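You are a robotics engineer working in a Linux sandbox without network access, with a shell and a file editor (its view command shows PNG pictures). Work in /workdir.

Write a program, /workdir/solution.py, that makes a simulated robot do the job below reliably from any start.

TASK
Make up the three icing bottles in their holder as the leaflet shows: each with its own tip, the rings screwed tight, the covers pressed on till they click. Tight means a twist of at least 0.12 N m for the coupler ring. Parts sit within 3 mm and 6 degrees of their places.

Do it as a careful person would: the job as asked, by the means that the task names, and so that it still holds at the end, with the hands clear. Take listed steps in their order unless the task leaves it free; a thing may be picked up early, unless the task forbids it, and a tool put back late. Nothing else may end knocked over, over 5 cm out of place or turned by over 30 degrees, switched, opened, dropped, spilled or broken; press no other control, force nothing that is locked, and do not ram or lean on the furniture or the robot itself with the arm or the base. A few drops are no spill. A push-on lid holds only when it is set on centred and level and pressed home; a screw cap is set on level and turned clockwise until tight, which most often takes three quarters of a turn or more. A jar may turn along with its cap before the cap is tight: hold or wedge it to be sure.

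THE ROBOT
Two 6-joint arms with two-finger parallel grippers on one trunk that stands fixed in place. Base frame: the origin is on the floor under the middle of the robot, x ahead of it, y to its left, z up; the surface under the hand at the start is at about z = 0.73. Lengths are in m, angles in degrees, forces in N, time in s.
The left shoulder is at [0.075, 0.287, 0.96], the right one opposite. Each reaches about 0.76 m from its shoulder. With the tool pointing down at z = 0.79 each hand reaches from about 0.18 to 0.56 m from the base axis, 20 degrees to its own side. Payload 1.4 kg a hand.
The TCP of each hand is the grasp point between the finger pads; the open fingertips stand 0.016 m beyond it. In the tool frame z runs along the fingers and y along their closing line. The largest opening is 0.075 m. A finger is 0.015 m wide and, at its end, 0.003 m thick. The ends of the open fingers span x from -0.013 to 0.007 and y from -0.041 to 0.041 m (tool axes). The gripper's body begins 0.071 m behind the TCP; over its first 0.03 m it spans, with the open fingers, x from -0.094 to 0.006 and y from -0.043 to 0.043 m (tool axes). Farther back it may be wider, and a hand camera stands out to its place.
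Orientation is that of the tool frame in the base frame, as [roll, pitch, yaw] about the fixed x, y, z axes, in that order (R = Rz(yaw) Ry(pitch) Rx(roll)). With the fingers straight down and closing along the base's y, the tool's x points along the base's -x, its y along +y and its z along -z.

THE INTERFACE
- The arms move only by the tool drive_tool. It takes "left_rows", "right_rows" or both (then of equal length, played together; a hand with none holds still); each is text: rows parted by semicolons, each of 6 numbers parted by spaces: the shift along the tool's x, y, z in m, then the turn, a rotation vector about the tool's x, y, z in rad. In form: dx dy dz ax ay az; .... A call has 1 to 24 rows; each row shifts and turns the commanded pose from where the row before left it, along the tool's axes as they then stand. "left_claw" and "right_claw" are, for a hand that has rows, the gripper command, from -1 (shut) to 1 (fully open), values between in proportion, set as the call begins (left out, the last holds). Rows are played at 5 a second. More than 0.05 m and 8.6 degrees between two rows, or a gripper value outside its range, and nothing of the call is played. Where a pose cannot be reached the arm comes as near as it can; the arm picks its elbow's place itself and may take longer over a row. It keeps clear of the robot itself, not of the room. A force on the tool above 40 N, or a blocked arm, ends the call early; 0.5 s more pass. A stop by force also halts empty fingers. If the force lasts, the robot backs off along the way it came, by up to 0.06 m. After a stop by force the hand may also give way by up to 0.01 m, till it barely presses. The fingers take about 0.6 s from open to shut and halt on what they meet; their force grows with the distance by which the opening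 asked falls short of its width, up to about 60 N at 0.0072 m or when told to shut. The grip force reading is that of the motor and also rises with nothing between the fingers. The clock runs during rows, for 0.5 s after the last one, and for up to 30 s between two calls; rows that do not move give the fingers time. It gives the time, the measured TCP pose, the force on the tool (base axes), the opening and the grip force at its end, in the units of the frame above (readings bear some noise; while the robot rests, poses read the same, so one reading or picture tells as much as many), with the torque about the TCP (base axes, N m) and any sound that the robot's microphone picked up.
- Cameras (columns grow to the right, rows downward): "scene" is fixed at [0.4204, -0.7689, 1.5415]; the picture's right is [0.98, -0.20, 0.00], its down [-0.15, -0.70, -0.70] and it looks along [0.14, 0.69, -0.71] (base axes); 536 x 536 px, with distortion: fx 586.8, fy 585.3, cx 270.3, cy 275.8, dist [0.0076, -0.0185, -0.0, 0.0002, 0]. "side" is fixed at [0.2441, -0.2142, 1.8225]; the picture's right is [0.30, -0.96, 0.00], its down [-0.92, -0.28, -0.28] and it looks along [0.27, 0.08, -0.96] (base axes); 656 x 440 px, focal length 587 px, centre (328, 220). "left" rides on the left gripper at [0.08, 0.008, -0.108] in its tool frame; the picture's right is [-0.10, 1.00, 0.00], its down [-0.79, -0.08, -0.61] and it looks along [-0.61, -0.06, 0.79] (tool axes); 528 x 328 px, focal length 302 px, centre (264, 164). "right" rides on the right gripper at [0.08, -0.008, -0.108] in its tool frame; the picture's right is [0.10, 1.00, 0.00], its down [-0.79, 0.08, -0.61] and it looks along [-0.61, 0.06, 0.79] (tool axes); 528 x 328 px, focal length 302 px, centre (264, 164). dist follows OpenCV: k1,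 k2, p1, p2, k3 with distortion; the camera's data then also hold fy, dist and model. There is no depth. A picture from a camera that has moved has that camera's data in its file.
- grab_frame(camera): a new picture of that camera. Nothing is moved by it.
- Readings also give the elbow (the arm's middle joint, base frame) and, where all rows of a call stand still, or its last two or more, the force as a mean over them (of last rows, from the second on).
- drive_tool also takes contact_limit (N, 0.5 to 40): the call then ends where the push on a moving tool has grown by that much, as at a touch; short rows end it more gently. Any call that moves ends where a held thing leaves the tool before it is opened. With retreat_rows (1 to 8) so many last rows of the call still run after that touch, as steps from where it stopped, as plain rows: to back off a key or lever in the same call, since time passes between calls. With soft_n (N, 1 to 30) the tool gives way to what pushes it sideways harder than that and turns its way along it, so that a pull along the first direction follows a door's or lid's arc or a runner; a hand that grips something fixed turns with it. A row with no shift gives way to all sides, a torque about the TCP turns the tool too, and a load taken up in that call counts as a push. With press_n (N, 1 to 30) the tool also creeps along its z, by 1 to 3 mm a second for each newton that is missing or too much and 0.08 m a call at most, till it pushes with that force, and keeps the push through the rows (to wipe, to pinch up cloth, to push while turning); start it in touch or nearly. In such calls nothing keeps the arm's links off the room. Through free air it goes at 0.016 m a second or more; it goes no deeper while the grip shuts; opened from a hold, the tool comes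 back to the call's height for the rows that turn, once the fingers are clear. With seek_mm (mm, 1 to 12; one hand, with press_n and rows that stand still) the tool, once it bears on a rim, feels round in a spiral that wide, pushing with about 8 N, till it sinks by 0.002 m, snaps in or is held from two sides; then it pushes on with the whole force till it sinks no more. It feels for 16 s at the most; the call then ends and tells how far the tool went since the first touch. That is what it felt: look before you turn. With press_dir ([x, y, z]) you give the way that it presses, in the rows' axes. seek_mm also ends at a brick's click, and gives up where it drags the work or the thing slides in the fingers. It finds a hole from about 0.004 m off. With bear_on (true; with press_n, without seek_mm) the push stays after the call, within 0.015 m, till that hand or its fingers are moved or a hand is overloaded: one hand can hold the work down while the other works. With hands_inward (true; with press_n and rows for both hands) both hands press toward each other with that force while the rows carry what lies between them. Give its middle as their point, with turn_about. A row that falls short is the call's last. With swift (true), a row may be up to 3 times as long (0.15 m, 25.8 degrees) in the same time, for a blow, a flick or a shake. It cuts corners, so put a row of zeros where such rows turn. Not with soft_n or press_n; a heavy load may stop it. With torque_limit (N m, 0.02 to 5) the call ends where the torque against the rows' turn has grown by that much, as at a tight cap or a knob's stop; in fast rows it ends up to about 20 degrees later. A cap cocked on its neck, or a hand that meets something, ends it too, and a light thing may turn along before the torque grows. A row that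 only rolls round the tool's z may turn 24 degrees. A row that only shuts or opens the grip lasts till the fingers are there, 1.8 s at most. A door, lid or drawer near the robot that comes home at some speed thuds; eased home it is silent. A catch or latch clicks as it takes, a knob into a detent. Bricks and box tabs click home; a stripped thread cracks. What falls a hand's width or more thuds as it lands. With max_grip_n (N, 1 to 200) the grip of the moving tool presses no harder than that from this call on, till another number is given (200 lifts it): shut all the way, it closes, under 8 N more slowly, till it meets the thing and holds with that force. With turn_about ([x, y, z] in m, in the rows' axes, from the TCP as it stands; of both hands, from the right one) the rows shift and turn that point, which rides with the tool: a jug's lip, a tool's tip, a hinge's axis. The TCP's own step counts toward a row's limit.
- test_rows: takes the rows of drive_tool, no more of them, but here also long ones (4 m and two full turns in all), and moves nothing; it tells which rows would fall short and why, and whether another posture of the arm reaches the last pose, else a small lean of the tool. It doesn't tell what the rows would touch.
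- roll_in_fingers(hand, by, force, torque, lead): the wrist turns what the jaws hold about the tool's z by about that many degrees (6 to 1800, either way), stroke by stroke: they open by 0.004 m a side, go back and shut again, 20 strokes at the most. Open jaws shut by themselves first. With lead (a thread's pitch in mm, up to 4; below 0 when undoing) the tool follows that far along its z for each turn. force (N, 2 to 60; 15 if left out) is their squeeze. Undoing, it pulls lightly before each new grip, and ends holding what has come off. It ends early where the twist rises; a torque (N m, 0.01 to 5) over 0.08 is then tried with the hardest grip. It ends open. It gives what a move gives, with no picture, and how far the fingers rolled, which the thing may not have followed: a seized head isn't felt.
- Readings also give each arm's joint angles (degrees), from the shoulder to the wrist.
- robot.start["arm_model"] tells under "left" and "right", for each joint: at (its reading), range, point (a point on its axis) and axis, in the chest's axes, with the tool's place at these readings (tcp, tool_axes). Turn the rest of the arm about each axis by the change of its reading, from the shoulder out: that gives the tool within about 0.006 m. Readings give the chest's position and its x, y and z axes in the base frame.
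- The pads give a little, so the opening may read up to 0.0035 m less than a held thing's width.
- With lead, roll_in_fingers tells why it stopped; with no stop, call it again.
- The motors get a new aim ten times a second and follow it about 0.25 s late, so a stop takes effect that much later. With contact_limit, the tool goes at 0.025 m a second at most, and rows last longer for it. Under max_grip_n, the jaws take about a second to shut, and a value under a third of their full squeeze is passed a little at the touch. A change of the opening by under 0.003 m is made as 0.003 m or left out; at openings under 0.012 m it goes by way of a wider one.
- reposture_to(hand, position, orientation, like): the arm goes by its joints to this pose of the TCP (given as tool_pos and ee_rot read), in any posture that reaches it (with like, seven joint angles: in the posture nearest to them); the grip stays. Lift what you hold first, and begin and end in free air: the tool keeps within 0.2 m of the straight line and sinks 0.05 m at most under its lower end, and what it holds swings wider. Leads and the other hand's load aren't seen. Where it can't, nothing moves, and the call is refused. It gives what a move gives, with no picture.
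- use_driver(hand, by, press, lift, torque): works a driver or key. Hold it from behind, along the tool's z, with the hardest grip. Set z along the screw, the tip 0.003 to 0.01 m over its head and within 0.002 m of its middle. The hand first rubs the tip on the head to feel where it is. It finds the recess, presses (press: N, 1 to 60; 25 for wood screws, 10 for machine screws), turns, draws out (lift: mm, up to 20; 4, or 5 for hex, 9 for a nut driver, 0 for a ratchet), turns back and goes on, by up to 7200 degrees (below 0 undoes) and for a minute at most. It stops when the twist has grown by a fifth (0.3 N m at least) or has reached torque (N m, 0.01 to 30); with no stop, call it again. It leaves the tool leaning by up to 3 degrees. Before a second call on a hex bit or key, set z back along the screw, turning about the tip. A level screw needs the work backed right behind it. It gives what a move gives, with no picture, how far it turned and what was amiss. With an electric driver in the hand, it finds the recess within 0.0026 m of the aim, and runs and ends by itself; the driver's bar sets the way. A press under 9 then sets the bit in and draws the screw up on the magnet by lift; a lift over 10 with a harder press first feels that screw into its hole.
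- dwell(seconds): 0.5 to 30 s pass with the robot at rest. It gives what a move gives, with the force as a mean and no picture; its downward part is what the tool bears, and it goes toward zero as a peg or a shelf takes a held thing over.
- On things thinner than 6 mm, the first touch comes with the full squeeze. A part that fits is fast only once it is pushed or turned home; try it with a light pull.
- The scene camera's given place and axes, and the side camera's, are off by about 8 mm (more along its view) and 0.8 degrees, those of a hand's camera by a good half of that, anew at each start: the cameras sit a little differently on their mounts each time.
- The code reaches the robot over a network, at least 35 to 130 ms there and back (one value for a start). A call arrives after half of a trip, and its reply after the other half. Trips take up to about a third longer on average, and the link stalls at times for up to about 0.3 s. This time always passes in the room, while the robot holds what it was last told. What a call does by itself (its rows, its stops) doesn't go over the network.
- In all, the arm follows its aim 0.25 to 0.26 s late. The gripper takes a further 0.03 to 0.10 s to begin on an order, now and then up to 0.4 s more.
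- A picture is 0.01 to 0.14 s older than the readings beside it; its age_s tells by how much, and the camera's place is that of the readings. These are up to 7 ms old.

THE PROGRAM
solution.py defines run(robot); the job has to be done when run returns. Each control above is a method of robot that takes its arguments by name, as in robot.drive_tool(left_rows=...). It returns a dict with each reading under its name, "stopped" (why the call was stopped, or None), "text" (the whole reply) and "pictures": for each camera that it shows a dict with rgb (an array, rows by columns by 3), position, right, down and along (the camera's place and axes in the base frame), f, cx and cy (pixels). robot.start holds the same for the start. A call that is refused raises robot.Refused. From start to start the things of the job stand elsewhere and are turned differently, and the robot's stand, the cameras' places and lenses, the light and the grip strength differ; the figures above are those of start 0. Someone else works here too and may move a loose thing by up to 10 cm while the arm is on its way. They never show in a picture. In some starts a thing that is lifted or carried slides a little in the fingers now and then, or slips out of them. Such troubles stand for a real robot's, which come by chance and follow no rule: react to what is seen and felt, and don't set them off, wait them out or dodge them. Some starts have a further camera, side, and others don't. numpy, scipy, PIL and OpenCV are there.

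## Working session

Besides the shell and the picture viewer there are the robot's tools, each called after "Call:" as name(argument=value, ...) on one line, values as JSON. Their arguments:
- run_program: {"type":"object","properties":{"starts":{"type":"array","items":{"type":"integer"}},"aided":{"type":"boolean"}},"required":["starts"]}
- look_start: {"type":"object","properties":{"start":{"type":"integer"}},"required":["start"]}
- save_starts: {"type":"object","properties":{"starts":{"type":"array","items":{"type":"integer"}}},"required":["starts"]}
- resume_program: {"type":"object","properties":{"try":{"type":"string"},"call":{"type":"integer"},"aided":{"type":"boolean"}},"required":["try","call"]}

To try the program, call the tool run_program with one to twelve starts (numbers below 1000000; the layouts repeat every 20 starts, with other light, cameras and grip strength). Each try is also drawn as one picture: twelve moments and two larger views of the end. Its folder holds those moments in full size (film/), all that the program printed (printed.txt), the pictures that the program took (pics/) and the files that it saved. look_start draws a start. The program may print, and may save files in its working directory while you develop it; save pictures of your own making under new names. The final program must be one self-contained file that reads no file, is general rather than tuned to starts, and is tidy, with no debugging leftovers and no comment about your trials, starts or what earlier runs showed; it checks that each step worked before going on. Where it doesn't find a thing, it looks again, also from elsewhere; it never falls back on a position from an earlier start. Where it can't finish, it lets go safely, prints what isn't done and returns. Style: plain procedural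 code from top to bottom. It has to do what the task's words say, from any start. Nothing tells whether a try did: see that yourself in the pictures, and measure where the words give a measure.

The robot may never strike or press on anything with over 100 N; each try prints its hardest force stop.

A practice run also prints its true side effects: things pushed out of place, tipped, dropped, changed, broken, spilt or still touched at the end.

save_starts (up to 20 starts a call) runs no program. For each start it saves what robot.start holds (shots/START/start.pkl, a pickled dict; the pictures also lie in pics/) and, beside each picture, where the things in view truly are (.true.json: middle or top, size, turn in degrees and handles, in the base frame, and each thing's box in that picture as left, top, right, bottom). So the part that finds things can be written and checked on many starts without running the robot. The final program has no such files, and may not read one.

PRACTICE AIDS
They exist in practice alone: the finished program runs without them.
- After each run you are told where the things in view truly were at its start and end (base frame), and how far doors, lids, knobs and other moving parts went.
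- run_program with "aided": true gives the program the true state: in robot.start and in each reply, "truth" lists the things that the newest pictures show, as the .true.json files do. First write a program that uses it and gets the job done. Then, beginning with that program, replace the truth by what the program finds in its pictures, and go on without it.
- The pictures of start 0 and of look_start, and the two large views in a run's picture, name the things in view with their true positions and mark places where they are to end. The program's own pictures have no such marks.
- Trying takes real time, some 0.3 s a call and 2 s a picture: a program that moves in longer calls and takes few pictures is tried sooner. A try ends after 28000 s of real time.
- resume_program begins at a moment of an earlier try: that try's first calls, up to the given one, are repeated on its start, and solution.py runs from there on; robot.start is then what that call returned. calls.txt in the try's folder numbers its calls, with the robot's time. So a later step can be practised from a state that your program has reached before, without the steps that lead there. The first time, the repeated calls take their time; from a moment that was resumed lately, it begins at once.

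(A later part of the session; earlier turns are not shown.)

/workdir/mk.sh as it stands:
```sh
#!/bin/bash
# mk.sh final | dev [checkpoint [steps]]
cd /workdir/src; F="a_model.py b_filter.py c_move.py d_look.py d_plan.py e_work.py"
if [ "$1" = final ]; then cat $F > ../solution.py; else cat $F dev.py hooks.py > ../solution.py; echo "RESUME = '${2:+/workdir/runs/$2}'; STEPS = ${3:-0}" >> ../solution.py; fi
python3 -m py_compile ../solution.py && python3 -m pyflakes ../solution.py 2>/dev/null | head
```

```bash
cd /workdir && cat src/e_work.py src/dev.py src/hooks.py; cat w/lg.sh
```

```text
# ---------------------------------------------------------------- taking and putting

# For each kind: the tool z that lies on its axis and that point's height on it (mm), the
# squeeze (N), its seat's height on what carries it, and how far above that it first meets it (mm).
HANDLING = {"bottle": (0, 66, 30, POCKET_FLOOR, 36), "tip": (14, 9, 6, 99.5, 12),
            "ring": (14, 7.5, 12, 99, 43), "cover": (14, 8, 10, 129, 13)}


def grip_pose(thing, at, yaw, tilt):
    depth, height = np.array(HANDLING[thing["kind"]][:2]) / 1000
    return tool_at(carry(at, UP * height), yaw, tilt) @ pose((0.001, 0, -depth))


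def open_width(thing):
    return (2 * RADII[thing["kind"]] + 22) / 1000


def seat_pose(seat):
    return where(seat["parent"]) @ seat["link"]


def room_at(world, hand, thing, grip):
    """How far the open hand stays from everything else when it is around a thing (m)."""
    points = carry(grip, hand_points(open_width(thing)))
    high = points[points[:, 2] > grip[2, 3] - 0.005]
    return min(0.015, clearance(world, hand, high, [thing["name"]]),
               clearance(world, hand, points, [thing["name"], "board"]) + 0.004)


def best_yaw(world, hand, thing, at, tilt, above):
    """The yaw that lets the hand reach a thing at this pose with the most room, or None."""
    natural = np.degrees(np.arctan2(at[1, 3] - 0.287 * side(hand), at[0, 3]))
    square = heading(at) % 90 + np.array([-90, 0])
    choices = []
    for yaw in square if thing["kind"] == "bottle" else range(-90, 91, 10):
        grip = grip_pose(thing, at, yaw, tilt)
        room = room_at(world, hand, thing, grip)
        choices.append((room - 4e-5 * abs(yaw - natural), room, yaw, grip))
    for _, room, yaw, grip in sorted(choices, key=lambda choice: -choice[0]):
        if room > 0.004 and all(solve_arm(hand, raised(grip, height), bend=45) is not None
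                                for height in (above, -0.01)):
            return yaw
    return None


def plan_carry(world, thing, start, seat):
    """The hand, tilt and both yaws that carry a thing from a pose to its seat, or None."""
    end, above = seat_pose(seat), seat["mouth"] + 0.02
    for tilt, name in itertools.product(range(20, 51, 5), HANDS):
        first = best_yaw(world, world[name], thing, start, tilt, 0.06)
        last = None if first is None else best_yaw(world, world[name], thing, end, tilt, above)
        if last is not None:
            return world[name], tilt, first, last
    return None


def free_spots(world, thing, near):
    """Seats on the board with room for a thing and the fingers, the nearest to a pose first."""
    spots = [{"parent": world["board"], "link": pose(spot / 1000), "mouth": 0}
             for spot in grid(range(-85, 86, 34), range(-330, 331, 44), [BOARD[2]])]
    spots = [spot for spot in spots if room_for(world, thing, seat_pose(spot)) > 0.025]
    return sorted(spots, key=lambda spot: norm(gap(seat_pose(spot), near)[:2]))


def take(world, hand, thing, yaw, tilt):
    """Pick a thing up, making sure on the way that it is still where the plan has it."""
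    name, planned = thing["name"], where(thing)
    set_jaws(world, hand, open_width(thing))
    travel(world, hand, raised(grip_pose(thing, planned, yaw, tilt), 0.05))
    for height in (0.008, 0.002):
        loosen(world, thing, spread((0.7, 0.7, 0), 0))
        thing["known"] = look(world, hand)[1].get(name, (0,))[0] > 0.4
        moved = gap(planned, where(thing))
        if not thing["known"] or norm(moved[:2]) > 0.008 or abs(moved[5]) > 0.1:
            raise Trouble("the " + name + " is not where it was")
        goal = grip_pose(thing, where(thing), yaw + np.degrees(moved[5]), tilt)
        move(world, hand, [raised(goal, height)], 1.5 * height + 0.001)
    settle(world, hand, goal, 0.0012, 0.0012)
    set_jaws(world, hand, 0, HANDLING[thing["kind"]][2])
    if abs(hand["width"] * 1000 - 2 * RADII[thing["kind"]] + 1) > 4.5:
        thing["known"] = False
        raise Trouble("the " + name + " is not between the fingers")
    link = inverse(where(hand)) @ where(thing)
    link[1, 3] = 0
    attach(world, thing, hand, link, spread(1, 2))
    hand.update(held=thing, grip=hand["width"])
    move(world, hand, [where(hand), raised(where(hand), 0.015)], 0.008)
    look(world, hand)


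def over_seat(hand, seat, yaw, height):
    """The tool pose, at about this yaw, that holds the hand's load this high over its seat."""
    at, back = raised(seat_pose(seat), height), inverse(hand["held"]["link"])
    turn = yaw - heading(at @ back)
    return at @ spun(90 * round(turn / 90) if hand["held"]["kind"] == "bottle" else turn) @ back


def look_with_both(world, hand, thing):
    """Let both cameras look; gives the better share of a thing's outline that they find."""
    return max(look(world, looker)[1].get(thing["name"], (0,))[0]
               for looker in (hand, other_hand(world, hand)))


def put(world, hand, seat, yaw):
    """Lower the held thing onto its seat while the other hand watches."""
    thing, mouth = hand["held"], seat["mouth"]
    travel(world, hand, over_seat(hand, seat, yaw, mouth + 0.014))
    look(world, hand)
    watch(world, other_hand(world, hand), raised(seat_pose(seat), mouth)[:3, 3])
    for _ in range(4):
        move(world, hand, [over_seat(hand, seat, yaw, mouth + 0.008)], 0.005)
        if look_with_both(world, hand, thing) < 0.35:
            raise Trouble("the " + thing["name"] + " is not seen in the fingers")
        settle(world, hand, over_seat(hand, seat, yaw, mouth + 0.004), 0.0007, 0.0025)
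        lower(world, hand, over_seat(hand, seat, yaw, -0.006))
        look_with_both(world, hand, thing)
        if gap(seat_pose(seat), where(thing))[2] < 0.003:
            return
    raise Trouble("the " + thing["name"] + " does not go onto its seat")


def let_go(world, hand, seat):
    """Stop pushing, open the fingers, and draw the hand back from a thing on its seat."""
    thing, hand["held"] = hand["held"], None
    move(world, hand, [where(hand)], 0.008)
    set_jaws(world, hand, open_width(thing) - 0.006)
    enter_on_seat(world, thing, seat)
    move(world, hand, [where(hand) @ pose((0, 0, -0.045))], 0.012)


def enter_on_seat(world, thing, seat):
    turn = 3 * (thing["kind"] == "bottle")
    if seat["parent"] is world["board"]:
        attach(world, thing, None, seat_pose(seat), spread((3, 3, 0.1), (0.05, 0.05, turn)))
    else:
        attach(world, thing, seat["parent"], seat["link"], spread(0.8, (1.5, 1.5, turn)))


def sits_right(world, hand, thing, seat):
    """Whether the pictures show a thing on its seat."""
    share = look_with_both(world, hand, thing)
    miss = gap(seat_pose(seat), where(thing))
    return share > 0.45 and norm(miss[:3]) < 0.004 and np.degrees(norm(miss[3:5])) < 6


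def carry_to(world, thing, seat):
    """Take a thing to its seat, by way of a spot on the board where no hand reaches both.

    Gives the hand, which still holds it there.
    """
    plan = plan_carry(world, thing, where(thing), seat)
    for spot in free_spots(world, thing, seat_pose(seat))[:20] if plan is None else ():
        if plan_carry(world, thing, where(thing), spot) and plan_carry(world, thing, seat_pose(spot), seat):
            let_go(world, carry_to(world, thing, spot), spot)
            park(world)
            plan = plan_carry(world, thing, where(thing), seat)
            break
    if plan is None:
        raise Trouble("no hand can take the " + thing["name"] + " to its place")
    hand, tilt, first, last = plan
    take(world, hand, thing, first, tilt)
    put(world, hand, seat, last)
    return hand


def set_down(world, hand):
    """Stand the held thing on the nearest free spot of the board that the hand can reach."""
    thing = hand["held"]
    move(world, hand, [raised(where(hand), 0.045)], 0.008)
    park(world, other_hand(world, hand))
    for spot, turn in itertools.product(free_spots(world, thing, where(thing))[:30], (0, -30, 30)):
        yaw = heading(where(hand)) + turn
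        goal = over_seat(hand, spot, yaw, 0)
        if (solve_arm(hand, goal, bend=45) is not None and room_at(world, hand, thing, goal) > 0.004
                and route(world, hand, raised(goal, 0.014))):
            put(world, hand, spot, yaw)
            let_go(world, hand, spot)
            return
    raise Trouble("no spot to set the " + thing["name"] + " down")


def free_hands(world):
    """After a step has gone wrong: set down what is held, open the fingers and draw back."""
    for hand in (world[name] for name in HANDS):
        thing = hand["held"]
        if thing and not hand["slipped"]:
            try:
                set_down(world, hand)
            except Trouble:
                if not hand["slipped"]:
                    raise
        if hand["held"]:
            thing.update(link=where(thing), parent=None, known=False)
            hand.update(held=None, slipped=False)
        if where(hand)[2, 3] < 0.92:
            set_jaws(world, hand, max(hand["width"], 0.05))
            move(world, hand, [where(hand) @ pose((0, 0, -0.045))], 0.012)


# ---------------------------------------------------------------- screwing and pressing

RING_PITCH, RING_HOME = 0.0034, 0.089  # a turn's lead, and the tight ring's height on its bottle
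TIGHT = 0.27  # N m beyond the friction, well over the 0.12 that is asked


def ring_grip(ring, yaw, tilt):
    """The tool pose around a ring that lies on the axis of its bottle."""
    return grip_pose(ring, pose(carry(where(ring["parent"]), UP * ring["link"][2, 3])), yaw, tilt)


def plan_strokes(world, ring):
    """The hand, tilt and falling yaws of the longest clockwise stroke that an arm can make."""
    best = (None, 0, [])
    for tilt, name in itertools.product(range(20, 41, 5), HANDS):
        yaws = []
        for yaw in range(90, -91, -5):
            grip = ring_grip(ring, yaw, tilt)
            free = (solve_arm(world[name], raised(grip, 0.01), bend=45) is not None
                    and room_at(world, world[name], ring, grip) > 0.004)
            yaws = yaws + [yaw] if free else []
            if len(yaws) > len(best[2]):
                best = (world[name], tilt, yaws)
        if len(best[2]) > 16:
            break
    if len(best[2]) < 6:
        raise Trouble("no hand can turn the " + ring["name"])
    spare = max(0, len(best[2]) - 21) // 2
    return best[0], best[1], best[2][spare:spare + 21]


def twist_tight(world, hand, ring, tilt, friction):
    """Turn a ring on in small steps with a firm grip; gives whether it holds against that."""
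    yaw, torques = heading(where(hand)), [0]
    set_jaws(world, hand, 0, 35)
    for turn in np.arange(0, 40, 1.25):
        move(world, hand, [ring_grip(ring, yaw - turn, tilt)], push=1)
        torques.append(hand["torque"] - friction)
        if min(torques[-2:]) > TIGHT:
            return True
    return False


def screw_down(world, ring):
    """Turn a ring clockwise, stroke by stroke, till it is tight at the foot of its thread."""
    park(world)
    hand, tilt, yaws = plan_strokes(world, ring)
    opening = open_width(ring) - 0.008
    set_jaws(world, hand, opening)
    travel(world, hand, ring_grip(ring, yaws[0], tilt) @ pose((0, 0, -0.045)))
    look(world, hand)
    move(world, hand, [ring_grip(ring, yaws[0], tilt)], 0.012)
    frictions, resisted = [], False
    for _ in range(int(5 * 360 / (yaws[0] - yaws[-1])) + 6):
        loosen(world, ring, spread((0, 0, 0.6), 0))
        look(world, hand)
        settle(world, hand, ring_grip(ring, yaws[0], tilt), 0.0012, 0.0015)
        low = ring["link"][2, 3] < RING_HOME + 0.002
        tight = False
        if resisted:
            tight = twist_tight(world, hand, ring, tilt, np.median(frictions))
            resisted = False
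        else:
            set_jaws(world, hand, 0, 15)
            reply = move(world, hand, [ring_grip(ring, yaw, tilt) for yaw in yaws], push=2,
                         torque_limit=0.15)
            frictions.append(hand["torque"])
            resisted = reply["short"] or hand["torque"] > np.median(frictions) + 0.1
        end = heading(where(hand))
        height = max(RING_HOME, ring["link"][2, 3] - RING_PITCH * (yaws[0] - end) / 360)
        ring["link"] = raised(ring["link"], height - ring["link"][2, 3])
        move(world, hand, [where(hand)], 0.008)
        set_jaws(world, hand, opening)
        if tight:
            move(world, hand, [where(hand) @ pose((0, 0, -0.045))], 0.012)
            if not low:
                raise Trouble("the " + ring["name"] + " jams above its seat")
            return
        move(world, hand, [ring_grip(ring, yaw, tilt) for yaw in yaws[::-1] if yaw >= end - 1])
    raise Trouble("the " + ring["name"] + " does not get tight")


def press_home(world, hand):
    """Push the held cover straight down, harder and harder, till it clicks."""
    at = goal = where(hand)
    clicks = world["clicks"]
    for push in range(4, 37, 2):
        move(world, hand, [goal], 0.004, push=push, max_grip_n=push + 10)
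        if world["clicks"] > clicks:
            return
        goal = nudged(goal, 0.5 * gap(where(hand), at) * (1, 1, 0, 1, 1, 1))
    raise Trouble("the " + hand["held"]["name"] + " does not click")


# ---------------------------------------------------------------- the job

def list_steps(world):
    """The leaflet's steps in their order: each thing with its seat."""
    order = {kind: sorted((world[f"{kind} {number}"] for number in "123"),
                          key=lambda thing: -where(thing)[0, 3]) for kind in ("ring", "cover")}
    order["bottle"] = [world[colour + " bottle"] for colour in LEAFLET]
    order["tip"] = [world[finish + " tip"] for finish, _ in LEAFLET.values()]
    steps = []
    for kind, (_, _, _, height, mouth) in HANDLING.items():
        for thing, bottle, (_, pocket) in zip(order[kind], order["bottle"], LEAFLET.values()):
            parent, y = (world["holder"], pocket * POCKET_PITCH) if kind == "bottle" else (bottle, 0)
            link = pose((0, y / 1000, height / 1000))
            steps.append((thing, {"parent": parent, "link": link, "mouth": mouth / 1000}))
    return steps


def fit_part(world, thing, seat):
    """Set a thing on its seat and make it fast, starting afresh when something goes wrong."""
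    for tries_left in range(6, -1, -1):
        try:
            if thing["parent"] is None:
                search(world, thing)
                park(world)
                hand = carry_to(world, thing, seat)
                if thing["kind"] == "cover":
                    press_home(world, hand)
                let_go(world, hand, seat)
                if not sits_right(world, hand, thing, seat):
                    thing.update(link=where(thing), parent=None, known=False)
                    raise Trouble("the " + thing["name"] + " does not sit right")
            if thing["kind"] == "ring":
                screw_down(world, thing)
            return
        except Trouble:
            if not tries_left:
                raise
            free_hands(world)


def run(robot):
    world = new_world(robot)
    steps = None
    try:
        survey(world)
        steps = list_steps(world)
        while steps:
            fit_part(world, *steps[0])
            steps.pop(0)
        park(world)
    except (Trouble, robot.Refused) as trouble:
        print("Stopped:", trouble)
        left = [f"{thing['name']} onto the {seat['parent']['name']}" for thing, seat in steps or ()]
        print("Not done:", "the whole job" if steps is None else ", ".join(left))
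        try:
            free_hands(world)
            park(world)
        except (Trouble, robot.Refused) as trouble:
            print("The hands are not clear:", trouble)


# ---- development hooks
import pickle, time, os
np.set_printoptions(linewidth=200, suppress=True, precision=1)
DEV = {"f": None, "n": 0, "truth": None, "views": [], "clock": 0, "world": None}
def log(*a):
    if DEV["f"] is None: DEV["f"] = open("log.txt", "w")
    print("[%d %.0fs]" % (DEV["n"], DEV["clock"]), *a, file=DEV["f"], flush=True)
def mm(v): return np.round(np.asarray(v) * 1000, 1)
def tw(t): return "%s %s" % (mm(t[:3]), np.round(np.degrees(t[3:]), 1))
def show(a): return "%s yaw %.1f lean %.1f" % (mm(a[:3, 3]), heading(a), lean(a))
class Spy:
    def __init__(s, robot): s.r = robot; s.start = robot.start; s.Refused = robot.Refused; DEV["truth"] = robot.start.get("truth")
    def __getattr__(s, k):
        def call(**kw):
            DEV["n"] += 1
            r = getattr(s.r, k)(**kw)
            DEV["clock"] = r.get("clock", DEV["clock"]); DEV["reply"] = r
            if r.get("truth"): DEV["truth"] = r["truth"]
            extra = [l for l in r["text"].split("\n") if not l.startswith(("left_", "right_", "chest", "clock", "taken", "left joints", "right joints"))]
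            if extra or r["stopped"]: log("REPLY", k, r["stopped"], extra)
            return r
        return call
def overlay(world, view, k=2):
    im = cv2.resize(view["image"].clip(0, 255).astype(np.uint8), None, fx=k, fy=k, interpolation=cv2.INTER_CUBIC)
    eye = where(view["camera"])
    for t in known_things(world) + [view["camera"]["parent"]]:
        for u in project(view, eye, carry(where(t), visible_outline(world, view, t)[0])):
            cv2.circle(im, (int(round((u[0] + .5) * k - .5)), int(round((u[1] + .5) * k - .5))), 1 if k > 2 else 0, (255, 0, 0) if t["kind"] != "hand" else (0, 255, 255), -1)
    return im[::-1, ::-1]
def save_view(world, view, tag=""):
    os.makedirs("ov", exist_ok=True)
    cv2.imwrite("ov/%04d_%s_%s.jpg" % (DEV["n"], view["camera"]["name"][0], tag), overlay(world, view)[:, :, ::-1], [cv2.IMWRITE_JPEG_QUALITY, 92, cv2.IMWRITE_JPEG_SAMPLING_FACTOR, cv2.IMWRITE_JPEG_SAMPLING_FACTOR_444])
def truth_near(thing):
    word = {"holder": "holder", "bottle": "icing bottle", "tip": "piping", "ring": "ring", "cover": "cover", "board": "board"}[thing["kind"]]
    c = carry(where(thing), UP * {"holder": .023, "bottle": .0555, "tip": .021, "ring": .008, "cover": .01, "board": .004}[thing["kind"]])
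    T = [t for t in DEV["truth"] or [] if word in t["name"]]
    if not T: return "no truth"
    t = min(T, key=lambda t: norm(np.array(t["centre"]) - c))
    return "est %s lean %.1f | true %s yaw %s tilt %s" % (mm(c), lean(where(thing)), t["centre"], t["yaw"], t["tilt"])
def things_from_truth(world, truth):
    count = {}
    for t in truth:
        n = t["name"]; kind = [k for w, k in (("holder", "holder"), ("board", "board"), ("icing", "bottle"), ("piping", "tip"), ("ring", "ring"), ("cover", "cover")) if w in n][0]
        count[kind] = count.get(kind, 0) + 1
        name = kind if kind in ("holder", "board") else n.split()[0] + " " + kind if kind in ("bottle", "tip") else "%s %d" % (kind, count[kind])
        world[name] = add_frame(world, spread((.5, .5, .1), (.05, .05, .3 if kind in ("bottle", "holder", "board") else 0)), kind=kind, name=name, parent=None, known=True,
                                link=pose([*t["centre"][:2], t["foot_top_z"][0]]) @ spun(t["yaw"] + 90))

import copy, traceback
def short(n): return "".join(x[0] for x in n.split()) if " " in n else n[:2]
def st(h, goal=None):
    r = DEV["reply"]
    return "%s at %s %s lag %s F %s w %.1f g %s" % (h["name"], show(where(h)), "" if goal is None else "miss " + tw(gap(where(h), goal)), tw(gap(h["read"], h["aim"])), r.get(h["name"] + "_ft_force"), h["width"] * 1000, r.get(h["name"] + "_finger_force"))
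def rel_truth(world, thing):
    """estimate against truth, both in the holder's frame"""
    word = {"holder": "holder", "bottle": "icing bottle", "tip": "piping", "ring": "ring", "cover": "cover", "board": "board"}[thing["kind"]]
    c = carry(where(thing), UP * {"holder": .023, "bottle": .0555, "tip": .021, "ring": .008, "cover": .01, "board": .004}[thing["kind"]])
    for t in DEV["truth"] or []:
        if "holder" in t["name"]: DEV["H"] = pose((*t["centre"][:2], .738)) @ spun(t["yaw"] + 90)
    T = [t for t in DEV["truth"] or [] if word in t["name"]]
    if "H" in DEV and world["holder"]["known"]: c = carry(DEV["H"] @ inverse(where(world["holder"])), c)
    if not T: return "%s est %s lean %.1f" % (short(thing["name"]), mm(c), lean(where(thing)))
    t = min(T, key=lambda t: norm(np.array(t["centre"]) - c))
    return "%s est %s lean %.1f true-est %s yaw %s tilt %s" % (short(thing["name"]), mm(c), lean(where(thing)), mm(np.array(t["centre"]) - c), t["yaw"], t["tilt"])
def dump(world): return {k: v for k, v in world.items() if k != "robot"}
_look = look
def look(world, hand):
    before = where(hand); t = time.time(); pre = copy.deepcopy(dump(world)); tag = traceback.extract_stack(limit=2)[0].name
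    if tag == "<genexpr>": tag = traceback.extract_stack(limit=4)[0].name
    view, s = _look(world, hand)
    log("look", tag, hand["name"], tw(gap(before, where(hand))), " ".join("%s:%d" % (short(k), v[0] * 100) for k, v in s.items()), "%.1fs" % (time.time() - t))
    if DEV.get("thing") and DEV["thing"]["known"]: log("  ", rel_truth(world, DEV["thing"]))
    os.makedirs("st", exist_ok=True); pickle.dump((pre, DEV["reply"]), open("st/%04d.pkl" % DEV["n"], "wb"))
    save_view(world, view, tag); return view, s
def wrap(name, after):
    inner = globals()[name]
    def outer(*a, **k):
        n = DEV["n"]; r = inner(*a, **k); text = after(r, *a, **k)
        if text: log(name, "(%d)" % (DEV["n"] - n), text)
        return r
    globals()[name] = outer
wrap("find", lambda r, w, v, t, reach, beat=0: (r or beat) and "%s beat %.2f -> %s %s" % (t["name"], beat, r and "%.2f" % r[t["name"]][0], rel_truth(w, t)))
wrap("settle", lambda r, w, h, g, *a: st(h, g))
wrap("lower", lambda r, w, h, g, *a: "bearing %.1f " % (bearing(h) * 1000) + st(h, g))
wrap("plan_carry", lambda r, w, t, *a: "%s %s" % (t["name"], r and (r[0]["name"], *np.round(r[1:]))))
wrap("plan_strokes", lambda r, w, t: "%s %s %s..%s" % (r[0]["name"], r[1], r[2][0], r[2][-1]))
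wrap("move", lambda r, w, h, goals, *a, **k: k.get("push") and "push %s Mz %.2f " % (k["push"], h["torque"]) + st(h, goals[-1]))
wrap("set_jaws", lambda r, w, h, o, *a: o == 0 and st(h))
wrap("watch", lambda r, w, h, p: show(where(h)))
wrap("calibrate_camera", lambda r, w, h: "%.2f %s" % (r, tw(gap(h["mount"], h["camera"]["link"]))))
wrap("sits_right", lambda r, w, h, t, s: "%s %s %s" % (t["name"], r, tw(gap(seat_pose(s), where(t)))))
wrap("twist_tight", lambda r, w, h, t, tilt, f: "%s friction %.2f height %.1f" % (r, f, t["link"][2, 3] * 1000))
wrap("free_hands", lambda r, w: "done")
def _trouble(self, *a): Exception.__init__(self, *a); log("TROUBLE", *a)
Trouble.__init__ = _trouble
_fit_part = fit_part
def fit_part(world, thing, seat):
    DEV["thing"] = thing
    pickle.dump((dump(world), DEV["n"], world.get("steps")), open("cp_%04d.pkl" % DEV["n"], "wb")); log("PART", thing["name"], "cp", DEV["n"])
    _fit_part(world, thing, seat)
_list_steps = list_steps
def list_steps(world):
    if "steps" not in world: world["steps"] = _list_steps(world)
    return world["steps"]
_run = run
def run(robot):
    global new_world, survey
    if RESUME:
        world, DEV["n"], _ = pickle.load(open(RESUME, "rb")); spy = Spy(robot); world["robot"] = spy
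        new_world = lambda robot: world; survey = lambda world: None
        if STEPS: del world["steps"][STEPS:]
        _run(spy)
    else:
        _run(Spy(robot))
    log("END")
#!/bin/bash
# usage: lg.sh run [grep-regex] [from] [to]
f=$(ls -d /workdir/runs/$1* | head -1)/log.txt
awk -v a=${3:-0} -v b=${4:-99999} '{n=substr($1,2)+0; if (n>=a && n<=b) print}' $f | grep -E "${2:-.}" | sed 's/  */ /g; s/\[ /[/g; s/ [0-9]*s\]/]/; s/np.float64//g; s/\([0-9]\.[0-9][0-9][0-9][0-9]\)[0-9]*/\1/g; s/ left/ L/; s/ right/ R/' | cut -c1-${W:-200}
```

```bash
cd /workdir && ./mk.sh dev && tail -2 solution.py
```

```text
    log("END")
RESUME = ''; STEPS = 0
```

Call:
run_program(starts=[0,3], aided=true)

```text
start 0: the program ran to its end; ended at 1776 s after 1064 calls; force stops 0; side effects: none; picture: runs/019_start0/film.png
truly, at the start (base frame, m): marble bottle holder middle [0.532, 0.035, 0.761], turned -90.0 degrees; pink icing bottle middle [0.582, 0.335, 0.793], turned -84.0 degrees; gold piping tip middle [0.597, -0.15, 0.759], turned -90.0 degrees; green icing bottle middle [0.542, 0.235, 0.793], turned -99.0 degrees; silver piping tip middle [0.447, -0.15, 0.759], turned -90.0 degrees; yellow icing bottle middle [0.472, 0.335, 0.793], turned -76.0 degrees; black piping tip middle [0.522, -0.15, 0.759], turned -90.0 degrees; coupler ring middle [0.447, -0.22, 0.746], turned 180.0 degrees; tip cover middle [0.447, -0.285, 0.748], turned 180.0 degrees; coupler ring middle [0.522, -0.22, 0.746], turned 180.0 degrees; tip cover middle [0.522, -0.285, 0.748], turned 180.0 degrees; coupler ring middle [0.597, -0.22, 0.746], turned 180.0 degrees; tip cover middle [0.597, -0.285, 0.748], turned 180.0 degrees; bottle board middle [0.522, 0.035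, 0.734], turned -90.0 degrees
truly, at the end (base frame, m): marble bottle holder middle [0.532, 0.036, 0.761], turned -90.0 degrees; pink icing bottle middle [0.533, 0.118, 0.802], turned -90.0 degrees; gold piping tip middle [0.533, 0.118, 0.868], turned -143.0 degrees; green icing bottle middle [0.533, 0.036, 0.802], turned -90.0 degrees; silver piping tip middle [0.533, 0.036, 0.868], turned -55.0 degrees; yellow icing bottle middle [0.531, -0.046, 0.802], turned -92.0 degrees; black piping tip middle [0.531, -0.046, 0.868], turned -85.0 degrees; coupler ring middle [0.533, 0.118, 0.844], turned -151.0 degrees; tip cover middle [0.533, 0.118, 0.885], turned -140.0 degrees; coupler ring middle [0.533, 0.036, 0.844], turned -162.0 degrees; tip cover middle [0.533, 0.036, 0.885], turned -150.0 degrees; coupler ring middle [0.531, -0.046, 0.844], turned -168.0 degrees; tip cover middle [0.531, -0.046, 0.885], turned -143.0 degrees; bottle board middle [0.522, 0.035, 0.734], turned -90.0 degrees

start 3: the program ran to its end; ended at 1603 s after 977 calls; force stops 0; side effects: none; picture: runs/019_start3/film.png
truly, at the start (base frame, m): marble bottle holder middle [0.532, 0.035, 0.761], turned -90.0 degrees; pink icing bottle middle [0.582, 0.335, 0.793], turned -84.0 degrees; gold piping tip middle [0.597, -0.15, 0.759], turned -90.0 degrees; green icing bottle middle [0.542, 0.235, 0.793], turned -99.0 degrees; silver piping tip middle [0.447, -0.15, 0.759], turned -90.0 degrees; yellow icing bottle middle [0.472, 0.335, 0.793], turned -76.0 degrees; black piping tip middle [0.522, -0.15, 0.759], turned -90.0 degrees; coupler ring middle [0.447, -0.22, 0.746], turned 180.0 degrees; tip cover middle [0.447, -0.285, 0.748], turned 180.0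 degrees; coupler ring middle [0.522, -0.22, 0.746], turned 180.0 degrees; tip cover middle [0.522, -0.285, 0.748], turned 180.0 degrees; coupler ring middle [0.597, -0.22, 0.746], turned 180.0 degrees; tip cover middle [0.597, -0.285, 0.748], turned 180.0 degrees; bottle board middle [0.522, 0.035, 0.734], turned -90.0 degrees
truly, at the end (base frame, m): marble bottle holder middle [0.533, 0.035, 0.761], turned -90.0 degrees; pink icing bottle middle [0.533, 0.116, 0.802], turned -92.0 degrees; gold piping tip middle [0.532, 0.116, 0.868], turned -80.0 degrees; green icing bottle middle [0.533, 0.035, 0.802], turned -95.0 degrees; silver piping tip middle [0.533, 0.035, 0.868], turned -93.0 degrees; yellow icing bottle middle [0.531, -0.047, 0.802], turned -90.0 degrees; black piping tip middle [0.532, -0.046, 0.868], turned -93.0 degrees; coupler ring middle [0.533, 0.116, 0.844], turned -153.0 degrees; tip cover middle [0.532, 0.116, 0.885], turned -139.0 degrees; coupler ring middle [0.533, 0.035, 0.844], turned -169.0 degrees; tip cover middle [0.533, 0.035, 0.885], turned -150.0 degrees; coupler ring middle [0.531, -0.047, 0.844], turned -168.0 degrees; tip cover middle [0.532, -0.046, 0.885], turned -159.0 degrees; bottle board middle [0.522, 0.035, 0.734], turned -90.0 degrees
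```

View /workdir/runs/019_start0/film.png

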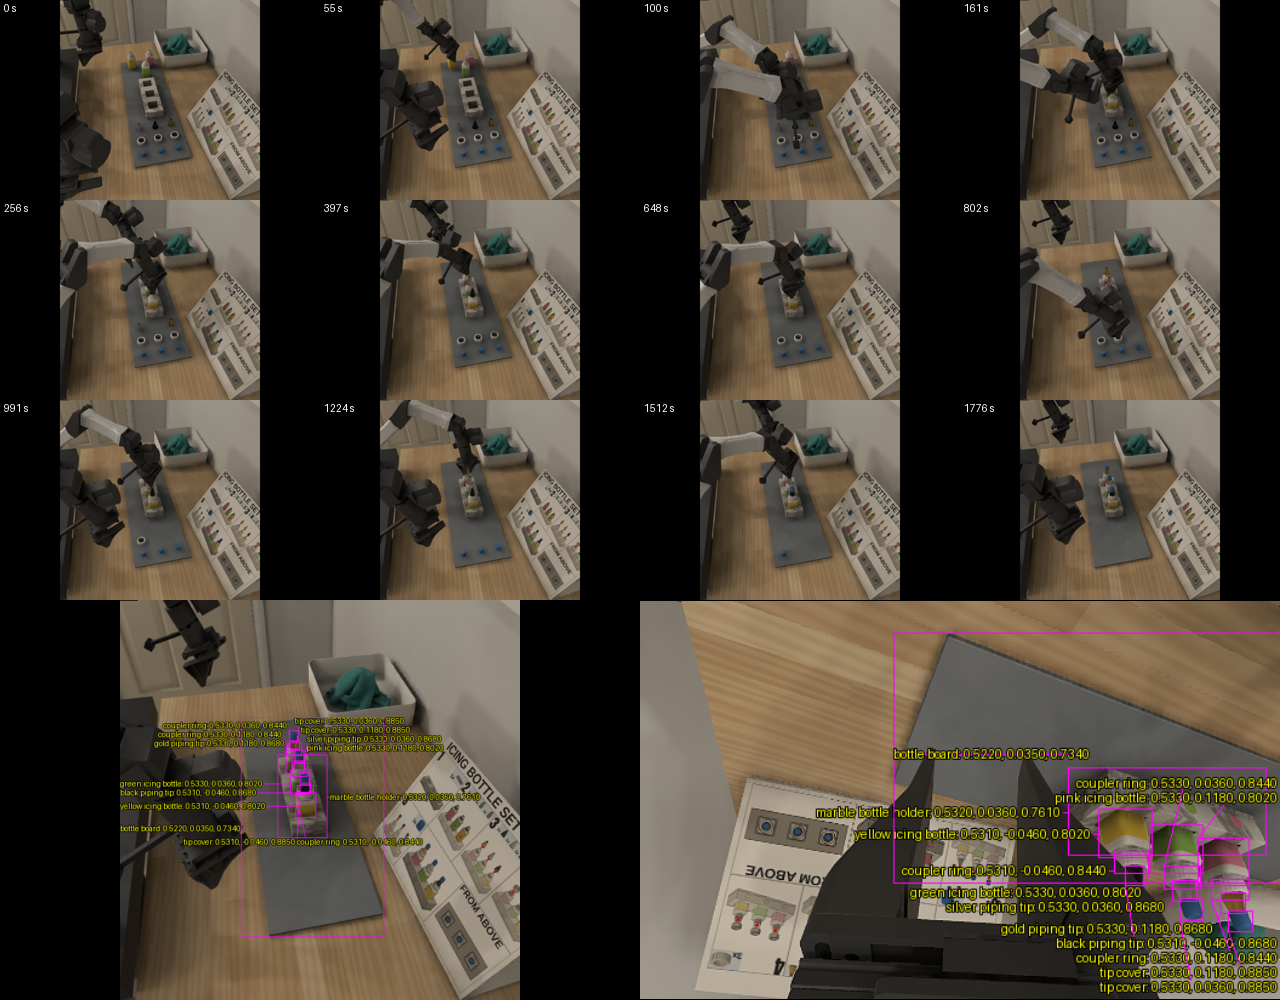

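```bash
cd /workdir; for r in 019_start0 019_start3; do echo == $r; cat runs/$r/printed.txt; W=170 w/lg.sh $r 'PART|TROUBLE|REPLY|twist_tight|sits_right|END|free_hands'; done
```

```text
== 019_start0
[26] PART yellow bottle cp 26
[74] look sits_right L [0.5 0.8 -0.6] [0.1 -0. 0.2] ho:71 bo:82 r1:82 r3:64 c3:91 yb:69 bt:70 gt:71 0.6s
[75] look sits_right R [-1.4 -0.6 -0.1] [-0.2 0.2 0.1] ho:82 bo:84 yb:76 gb:50 pb:65 0.8s
[75] sits_right (2) yellow bottle True [-0.3 -0.7 -0.2] [0.4 -0.3 -0.1]
[75] PART green bottle cp 75
[124] look sits_right L [0.7 0.8 -0.4] [0. 0. 0.1] ho:74 bo:82 r1:60 yb:63 bt:79 gb:65 gt:64 0.7s
[125] look sits_right R [-1.8 0.3 0.2] [-0.1 0.1 0.1] ho:73 bo:82 yb:76 gb:73 pb:72 0.8s
[125] sits_right (2) green bottle True [-0.3 -0.2 -0.3] [0.1 -0.3 -0.1]
[125] PART pink bottle cp 125
[171] look sits_right L [0.5 0.7 -0.3] [-0.1 0.1 0.1] ho:70 bo:76 yb:62 gb:66 pb:63 0.6s
[172] look sits_right R [-1.6 0.1 -0.4] [-0.1 0.1 0.1] ho:68 bo:84 yb:69 gb:78 pb:69 0.9s
[172] sits_right (2) pink bottle True [-0.3 -0.1 -0.2] [0.3 -0.2 0.2]
[172] PART black tip cp 172
[215] look sits_right R [-0.4 0.2 -0.6] [-0.1 0.2 0.1] ho:72 bo:82 yb:80 bt:82 gb:80 pb:75 gt:74 1.1s
[216] look sits_right L [0.4 -0.1 0.2] [-0.1 -0.1 0. ] ho:60 bo:81 r2:73 r3:73 c1:90 c2:89 yb:74 bt:83 gb:78 st:72 gt:52 0.8s
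[216] sits_right (2) black tip True [0.3 0.3 0.4] [-0.2 0. 0. ]
[216] PART silver tip cp 216
[252] look sits_right L [0.2 0.6 -0.3] [-0. 0. 0.2] ho:69 bo:83 r1:80 r2:56 r3:76 c1:90 c3:91 yb:72 bt:85 gb:73 st:70 pb:71 0.8s
[253] look sits_right R [-1.4 0.2 -0.4] [-0.1 0.1 0.1] ho:62 bo:79 yb:66 bt:80 gb:78 st:73 pb:76 0.9s
[253] sits_right (2) silver tip True [0.4 -0.1 0. ] [-0.2 -0.1 -0. ]
[253] PART gold tip cp 253
[258] TROUBLE the gold tip is not where it was
[260] free_hands (2) done
[299] look sits_right R [-1.6 0.2 -0.5] [-0.2 0.2 0.2] ho:78 bo:82 gb:50 st:77 pb:73 gt:69 0.8s
[300] look sits_right L [0.5 -0.1 0.1] [-0.1 -0.1 0.1] ho:61 bo:80 r2:70 r3:70 c1:88 c2:83 yb:76 bt:89 gb:73 st:76 pb:71 gt:69 0.8s
[300] sits_right (2) gold tip True [0.5 0. -0.4] [0.2 -0.5 -0. ]
[300] PART ring 1 cp 300
[354] look sits_right R [-0.9 0.7 -0.9] [-0.1 0.1 0.1] ho:71 bo:81 r1:83 yb:82 bt:66 gb:75 st:79 pb:74 gt:73 0.6s
[355] look sits_right L [-0.1 -0.1 0.2] [0. -0.1 0.1] bo:86 r1:73 r2:86 r3:84 c1:90 c2:89 c3:89 yb:53 bt:69 st:82 0.7s
[355] sits_right (2) ring 1 True [-0.2 -0.1 -0.8] [-0.2 0.3 0. ]
[488] REPLY drive_tool stopped in row 16 (right hand): the torque grew by the amount asked; the commanded pose is now the measured one ['stopped in row 16 (right hand): t
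[500] twist_tight (6) True friction 0.04 height 89.4
[503] PART ring 3 cp 503
[553] look sits_right R [-0.6 -0.9 -0.6] [-0. 0.1 0. ] ho:71 bo:82 r1:81 r3:76 yb:53 bt:70 gb:76 st:70 pb:73 gt:72 0.6s
[554] look sits_right L [0.6 0. 0.3] [-0.1 -0.1 0.1] ho:62 bo:80 r1:57 r2:69 r3:72 c1:91 c2:91 yb:77 bt:92 gb:47 st:80 gt:52 0.7s
[554] sits_right (2) ring 3 True [-0.2 0.3 -0.9] [-0.2 -0.1 0. ]
[667] twist_tight (8) True friction 0.02 height 89.4
[670] PART ring 2 cp 670
[717] look sits_right L [-0.6 -1.8 0.4] [0.2 0.2 -0.2] ho:67 r1:72 r2:80 r3:66 c3:45 yb:72 bt:73 gb:71 st:76 pb:46 gt:35 0.8s
[718] look sits_right R [-1.7 0. 0.1] [-0.2 0.2 0.2] bo:82 r2:82 st:80 pb:45 gt:73 0.6s
[718] sits_right (2) ring 2 True [0.3 0.5 -0.9] [-0.7 -0.3 -0. ]
[834] twist_tight (8) True friction 0.05 height 89.1
[837] PART cover 3 cp 837
[885] REPLY drive_tool None ['heard: snap']
[889] look sits_right R [-0.9 -1.2 0. ] [-0.1 0.1 0.3] ho:70 bo:81 r1:76 r2:76 r3:71 c3:95 yb:80 bt:84 gb:73 st:79 pb:72 gt:65 0.6s
[890] look sits_right L [0.5 -0.1 0.4] [-0.1 -0.1 0.1] bo:82 r1:64 c1:91 c2:90 c3:84 yb:68 bt:85 st:66 0.6s
[890] sits_right (2) cover 3 True [-0.2 0.3 -0.9] [0.1 -0.1 -0. ]
[890] PART cover 1 cp 890
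[937] REPLY drive_tool stopped in row 7 (right hand): the arm was blocked; the commanded pose is now the measured one ['stops so far: 1', 'stopped in row 7 (right hand): 
[938] REPLY dwell None ['stops so far: 1']
[939] REPLY drive_tool None ['stops so far: 1']
[940] REPLY drive_tool stopped in row 20 (right hand): the arm was blocked; the commanded pose is now the measured one ['stops so far: 2', 'stopped in row 20 (right hand)
[941] REPLY dwell None ['stops so far: 2']
[942] REPLY drive_tool None ['stops so far: 2']
[943] REPLY drive_tool stopped in row 22 (right hand): the arm was blocked; the commanded pose is now the measured one ['stops so far: 3', 'stopped in row 22 (right hand)
[944] REPLY dwell None ['stops so far: 3']
[945] REPLY drive_tool stopped in row 24 (right hand): the arm was blocked; the commanded pose is now the measured one ['stops so far: 4', 'stopped in row 24 (right hand)
[946] REPLY dwell None ['stops so far: 4']
[947] REPLY drive_tool stopped in row 24 (right hand): the arm was blocked; the commanded pose is now the measured one ['stops so far: 5', 'stopped in row 24 (right hand)
[948] REPLY dwell None ['stops so far: 5']
[949] REPLY drive_tool stopped in row 24 (right hand): the arm was blocked; the commanded pose is now the measured one ['stops so far: 6', 'stopped in row 24 (right hand)
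[950] REPLY dwell None ['stops so far: 6']
[951] REPLY drive_tool stopped in row 24 (right hand): the arm was blocked; the commanded pose is now the measured one ['stops so far: 7', 'stopped in row 24 (right hand)
[952] REPLY dwell None ['stops so far: 7']
[953] REPLY drive_tool None ['stops so far: 7']
[954] REPLY drive_tool stopped in row 24 (right hand): the arm was blocked; the commanded pose is now the measured one ['heard: snap', 'stops so far: 8', 'stopped in row 
[955] REPLY dwell None ['stops so far: 8']
[956] REPLY drive_tool None ['stops so far: 8']
[957] REPLY drive_tool None ['stops so far: 8']
[958] REPLY drive_tool None ['stops so far: 8']
[959] look sits_right R [-0.8 -1.6 -0. ] [-0. 0.1 0.2] ho:70 bo:82 r1:77 r2:77 r3:63 c1:94 c3:94 yb:79 bt:85 gb:74 st:73 pb:72 gt:81 0.6s
[960] look sits_right L [-0. -0. 0.7] [-0. -0.1 0. ] ho:62 bo:79 r1:60 r3:53 c1:89 c2:90 c3:90 yb:73 bt:79 gb:49 st:53 gt:49 0.7s
[960] sits_right (2) cover 1 True [0.8 0.6 -0.8] [-0.2 0.2 -0. ]
[960] PART cover 2 cp 960
[961] REPLY drive_tool None ['stops so far: 8']
[962] REPLY drive_tool None ['stops so far: 8']
[963] REPLY drive_tool None ['stops so far: 8']
[964] REPLY drive_tool None ['stops so far: 8']
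[966] REPLY drive_tool None ['stops so far: 8']
[968] REPLY drive_tool None ['stops so far: 8']
[969] REPLY drive_tool None ['stops so far: 8']
[970] REPLY drive_tool None ['stops so far: 8']
[971] REPLY drive_tool None ['stops so far: 8']
[972] REPLY drive_tool None ['stops so far: 8']
[973] REPLY drive_tool None ['stops so far: 8']
[975] REPLY drive_tool None ['stops so far: 8']
[977] REPLY drive_tool None ['stops so far: 8']
[978] REPLY drive_tool None ['stops so far: 8']
[981] REPLY drive_tool None ['stops so far: 8']
[982] REPLY drive_tool None ['stops so far: 8']
[983] REPLY drive_tool None ['stops so far: 8']
[984] REPLY drive_tool None ['stops so far: 8']
[985] REPLY drive_tool None ['stops so far: 8']
[986] REPLY drive_tool None ['stops so far: 8']
[987] REPLY drive_tool None ['stops so far: 8']
[988] REPLY drive_tool None ['stops so far: 8']
[989] REPLY drive_tool None ['stops so far: 8']
[990] REPLY drive_tool None ['stops so far: 8']
[991] REPLY drive_tool None ['stops so far: 8']
[992] REPLY drive_tool None ['stops so far: 8']
[993] REPLY drive_tool None ['stops so far: 8']
[994] REPLY drive_tool None ['stops so far: 8']
[995] REPLY drive_tool None ['stops so far: 8']
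[996] REPLY drive_tool None ['stops so far: 8']
[997] REPLY drive_tool None ['stops so far: 8']
[998] REPLY drive_tool None ['stops so far: 8']
[999] REPLY drive_tool None ['stops so far: 8']
[1000] REPLY drive_tool None ['stops so far: 8']
[1001] REPLY drive_tool None ['stops so far: 8']
[1002] REPLY drive_tool None ['stops so far: 8']
[1005] REPLY drive_tool None ['stops so far: 8']
[1008] REPLY drive_tool None ['stops so far: 8']
[1009] REPLY drive_tool None ['stops so far: 8']
[1010] REPLY drive_tool None ['stops so far: 8']
[1011] REPLY drive_tool None ['stops so far: 8']
[1012] REPLY drive_tool None ['stops so far: 8']
[1013] REPLY drive_tool None ['stops so far: 8']
[1014] REPLY drive_tool None ['stops so far: 8']
[1015] REPLY drive_tool None ['stops so far: 8']
[1016] REPLY drive_tool None ['stops so far: 8']
[1017] REPLY drive_tool None ['stops so far: 8']
[1018] REPLY drive_tool None ['stops so far: 8']
[1019] REPLY drive_tool None ['stops so far: 8']
[1020] REPLY drive_tool None ['stops so far: 8']
[1021] REPLY drive_tool None ['stops so far: 8']
[1022] REPLY drive_tool None ['stops so far: 8']
[1023] REPLY drive_tool None ['stops so far: 8']
[1024] REPLY drive_tool None ['stops so far: 8']
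[1025] REPLY drive_tool None ['stops so far: 8']
[1026] REPLY drive_tool None ['stops so far: 8']
[1027] REPLY drive_tool None ['stops so far: 8']
[1028] REPLY drive_tool None ['stops so far: 8']
[1029] REPLY drive_tool None ['stops so far: 8']
[1030] REPLY drive_tool None ['stops so far: 8']
[1031] REPLY drive_tool None ['stops so far: 8']
[1032] REPLY drive_tool None ['stops so far: 8']
[1033] REPLY drive_tool None ['stops so far: 8']
[1034] REPLY drive_tool None ['stops so far: 8']
[1035] REPLY drive_tool None ['stops so far: 8']
[1036] REPLY drive_tool None ['stops so far: 8']
[1039] REPLY drive_tool None ['stops so far: 8']
[1040] REPLY drive_tool None ['stops so far: 8']
[1041] REPLY drive_tool stopped in row 8 (right hand): the arm was blocked; the commanded pose is now the measured one ['stops so far: 9', 'stopped in row 8 (right hand):
[1042] REPLY dwell None ['stops so far: 9']
[1043] REPLY drive_tool stopped in row 24 (right hand): the arm was blocked; the commanded pose is now the measured one ['stops so far: 10', 'stopped in row 24 (right han
[1044] REPLY dwell None ['stops so far: 10']
[1045] REPLY drive_tool stopped in row 24 (right hand): the arm was blocked; the commanded pose is now the measured one ['stops so far: 11', 'stopped in row 24 (right han
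[1046] REPLY dwell None ['stops so far: 11']
[1047] REPLY drive_tool stopped in row 24 (right hand): the arm was blocked; the commanded pose is now the measured one ['stops so far: 12', 'stopped in row 24 (right han
[1048] REPLY dwell None ['stops so far: 12']
[1049] REPLY drive_tool stopped in row 24 (right hand): the arm was blocked; the commanded pose is now the measured one ['stops so far: 13', 'stopped in row 24 (right han
[1050] REPLY dwell None ['stops so far: 13']
[1051] REPLY drive_tool stopped in row 24 (right hand): the arm was blocked; the commanded pose is now the measured one ['stops so far: 14', 'stopped in row 24 (right han
[1052] REPLY dwell None ['stops so far: 14']
[1053] REPLY drive_tool stopped in row 24 (right hand): the arm was blocked; the commanded pose is now the measured one ['stops so far: 15', 'stopped in row 24 (right han
[1054] REPLY dwell None ['stops so far: 15']
[1055] REPLY drive_tool None ['stops so far: 15']
[1056] REPLY drive_tool stopped in row 24 (right hand): the arm was blocked; the commanded pose is now the measured one ['heard: snap', 'stops so far: 16', 'stopped in ro
[1057] REPLY dwell None ['stops so far: 16']
[1058] REPLY drive_tool None ['stops so far: 16']
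[1059] REPLY drive_tool None ['stops so far: 16']
[1060] REPLY drive_tool None ['stops so far: 16']
[1061] look sits_right R [-1.4 -1.7 -1.1] [-0.1 0.2 0. ] ho:66 bo:84 r2:78 r3:75 c1:93 c2:89 st:77 pb:75 gt:79 0.5s
[1062] look sits_right L [0. -0.1 0.4] [-0. -0. 0.1] ho:55 bo:82 r1:57 r2:69 r3:65 c2:89 c3:90 yb:77 bt:83 gb:72 st:66 pb:71 gt:54 0.6s
[1062] sits_right (2) cover 2 True [0.7 0.5 -1. ] [-0.3 -0.1 0. ]
[1063] REPLY drive_tool None ['stops so far: 16']
[1064] REPLY drive_tool None ['stops so far: 16']
[1064] END
== 019_start3
[26] PART yellow bottle cp 26
[67] look sits_right L [1. 0.9 -0.3] [-0. -0.2 0.1] ho:62 bo:80 r2:65 r3:34 yb:58 bt:64 gt:74 1.2s
[68] look sits_right R [-1.9 -0.7 -0.2] [-0. -0.1 -0.1] ho:77 bo:82 yb:72 pb:43 1.2s
[68] sits_right (2) yellow bottle True [0.6 -0.3 -0.5] [0.4 0. 1.1]
[68] PART green bottle cp 68
[117] look sits_right L [0.6 0.9 -0.4] [0. -0.1 0.2] ho:65 bo:58 r2:31 yb:53 bt:56 gb:59 gt:63 1.1s
[118] look sits_right R [-1.7 0.1 0.1] [0. -0.1 -0. ] ho:69 bo:79 yb:69 gb:67 pb:62 1.1s
[118] sits_right (2) green bottle True [-0.3 -0.4 -0.5] [0.6 0.3 1.2]
[118] PART pink bottle cp 118
[163] look sits_right L [0.7 0.9 -0.4] [-0. -0. 0.1] ho:66 bo:72 yb:70 gb:58 pb:55 1.5s
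[164] look sits_right R [-1.4 0.2 -0.3] [0. -0. -0.] ho:65 bo:80 yb:71 gb:70 pb:59 1.2s
[164] sits_right (2) pink bottle True [0.2 -0.2 -0.4] [0.3 0.5 0.3]
[164] PART black tip cp 164
[202] look sits_right R [-0.6 -0.1 -1.2] [-0.1 0.1 -0.1] ho:70 bo:80 r2:89 yb:76 bt:69 gb:77 pb:78 gt:76 0.8s
[203] look sits_right L [0.1 -0.8 0.2] [-0.1 0. -0. ] ho:49 bo:74 r1:58 r3:56 c1:90 c3:84 yb:63 bt:82 gb:62 st:72 gt:44 0.8s
[203] sits_right (2) black tip True [0.5 0.4 -0.2] [-0.4 0. 0. ]
[203] PART silver tip cp 203
[241] look sits_right L [0.2 0.5 -0.9] [-0.1 0. 0.1] ho:61 bo:77 r1:38 r2:65 r3:64 c1:88 c2:88 yb:68 bt:87 gb:61 st:80 pb:60 1.1s
[242] look sits_right R [-1.9 -0.7 0. ] [0.1 -0. -0.1] ho:62 bo:78 yb:81 bt:75 gb:68 st:71 pb:69 1.1s
[242] sits_right (2) silver tip True [0.1 -0.3 0.5] [-0.1 -0.8 -0. ]
[242] PART gold tip cp 242
[284] look sits_right R [-1.2 -0.6 -0.9] [-0.1 0.1 -0. ] ho:76 bo:79 gb:39 st:68 pb:68 gt:58 0.7s
[285] look sits_right L [0.3 -0.7 0. ] [-0.1 0.1 -0. ] ho:53 bo:71 r1:55 r3:56 c1:86 c3:79 yb:63 bt:80 gb:74 st:55 pb:67 gt:76 1.6s
[285] sits_right (2) gold tip True [-0.1 0. -0.1] [0.4 -0.4 -0. ]
[285] PART ring 2 cp 285
[333] look sits_right R [-0.9 0.7 -0.4] [-0.1 0.1 0.1] ho:69 bo:79 r2:78 yb:78 bt:61 gb:72 st:75 pb:73 gt:71 0.8s
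[334] look sits_right L [0.6 -0.4 0.1] [-0.1 0. -0. ] bo:76 r1:74 r2:60 r3:67 c1:88 c2:87 c3:87 yb:56 bt:46 st:82 0.8s
[334] sits_right (2) ring 2 True [-0.4 -0.3 -0.6] [0. 0.4 0. ]
[479] twist_tight (14) True friction 0.03 height 89.6
[482] PART ring 3 cp 482
[535] look sits_right R [-1.4 -0.8 -1.3] [-0. -0. -0.1] ho:65 bo:76 r2:76 r3:73 yb:34 bt:52 gb:71 st:71 pb:70 gt:73 0.6s
[536] look sits_right L [-0. -0.6 0.4] [0. 0. -0.] ho:41 bo:71 r1:55 r2:48 r3:63 c1:89 c3:89 yb:69 bt:69 gb:52 st:53 gt:47 1.4s
[536] sits_right (2) ring 3 True [0.5 0.2 -1.1] [-0.5 0.2 0. ]
[661] twist_tight (11) True friction 0.02 height 88.8
[664] PART ring 1 cp 664
[713] look sits_right L [-0.4 -0.4 -0.1] [0.1 0.2 -0.2] ho:69 bo:62 r1:73 r2:62 r3:64 c2:89 yb:71 bt:76 gb:61 st:42 pb:56 gt:49 1.1s
[714] look sits_right R [-1.4 -0.9 0.1] [-0. 0. -0.] bo:79 r1:73 st:81 pb:75 gt:54 1.4s
[714] sits_right (2) ring 1 True [-0.1 -0.3 -1.2] [0.3 -0.1 -0. ]
[815] twist_tight (13) True friction 0.04 height 89.0
[818] PART cover 2 cp 818
[866] REPLY drive_tool None ['heard: snap']
[870] look sits_right R [-0.6 -0.8 -0.1] [-0.1 0.1 0.1] ho:67 bo:79 r1:73 r2:72 r3:67 c2:94 yb:80 bt:77 gb:67 st:68 pb:71 gt:65 0.7s
[871] look sits_right L [0. -0.1 0.3] [0. 0. 0.] bo:74 r2:50 c1:89 c2:81 c3:89 yb:64 bt:88 st:30 0.8s
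[871] sits_right (2) cover 2 True [0.2 0.5 -0.9] [0.1 0.1 -0. ]
[871] PART cover 1 cp 871
[919] REPLY drive_tool None ['heard: snap']
[923] look sits_right R [-2. 0.1 -0.4] [-0. 0.1 -0. ] ho:64 bo:79 r1:73 r2:53 r3:67 c1:94 c2:93 bt:73 gb:66 st:64 pb:66 gt:70 0.6s
[924] look sits_right L [-0.1 -0.4 0.2] [-0. 0. -0.] ho:44 bo:75 r2:59 r3:55 c1:85 c2:82 c3:87 yb:74 bt:91 gb:65 st:30 gt:52 1.0s
[924] sits_right (2) cover 1 True [0.6 1.1 -0.9] [-0.5 0.1 0. ]
[924] PART cover 3 cp 924
[969] REPLY drive_tool stopped in row 8 (right hand): the arm was blocked; the commanded pose is now the measured one ['heard: snap', 'stops so far: 1', 'stopped in row 8
[970] REPLY dwell None ['stops so far: 1']
[971] REPLY drive_tool None ['stops so far: 1']
[972] REPLY drive_tool None ['stops so far: 1']
[973] REPLY drive_tool None ['stops so far: 1']
[974] look sits_right R [-1. -0.9 -0.9] [-0. 0.1 -0.1] ho:88 bo:81 r1:79 r3:60 c1:93 c3:91 st:41 pb:68 gt:73 0.6s
[975] look sits_right L [0.5 -0.1 0.2] [-0. 0.1 -0. ] ho:51 bo:72 r1:63 r2:53 r3:57 c1:81 c3:88 yb:73 bt:89 gb:70 st:31 pb:51 gt:64 1.2s
[975] sits_right (2) cover 3 True [-0.8 -0.2 -1.1] [0.2 -0.3 -0. ]
[976] REPLY drive_tool None ['stops so far: 1']
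[977] REPLY drive_tool None ['stops so far: 1']
[977] END
```

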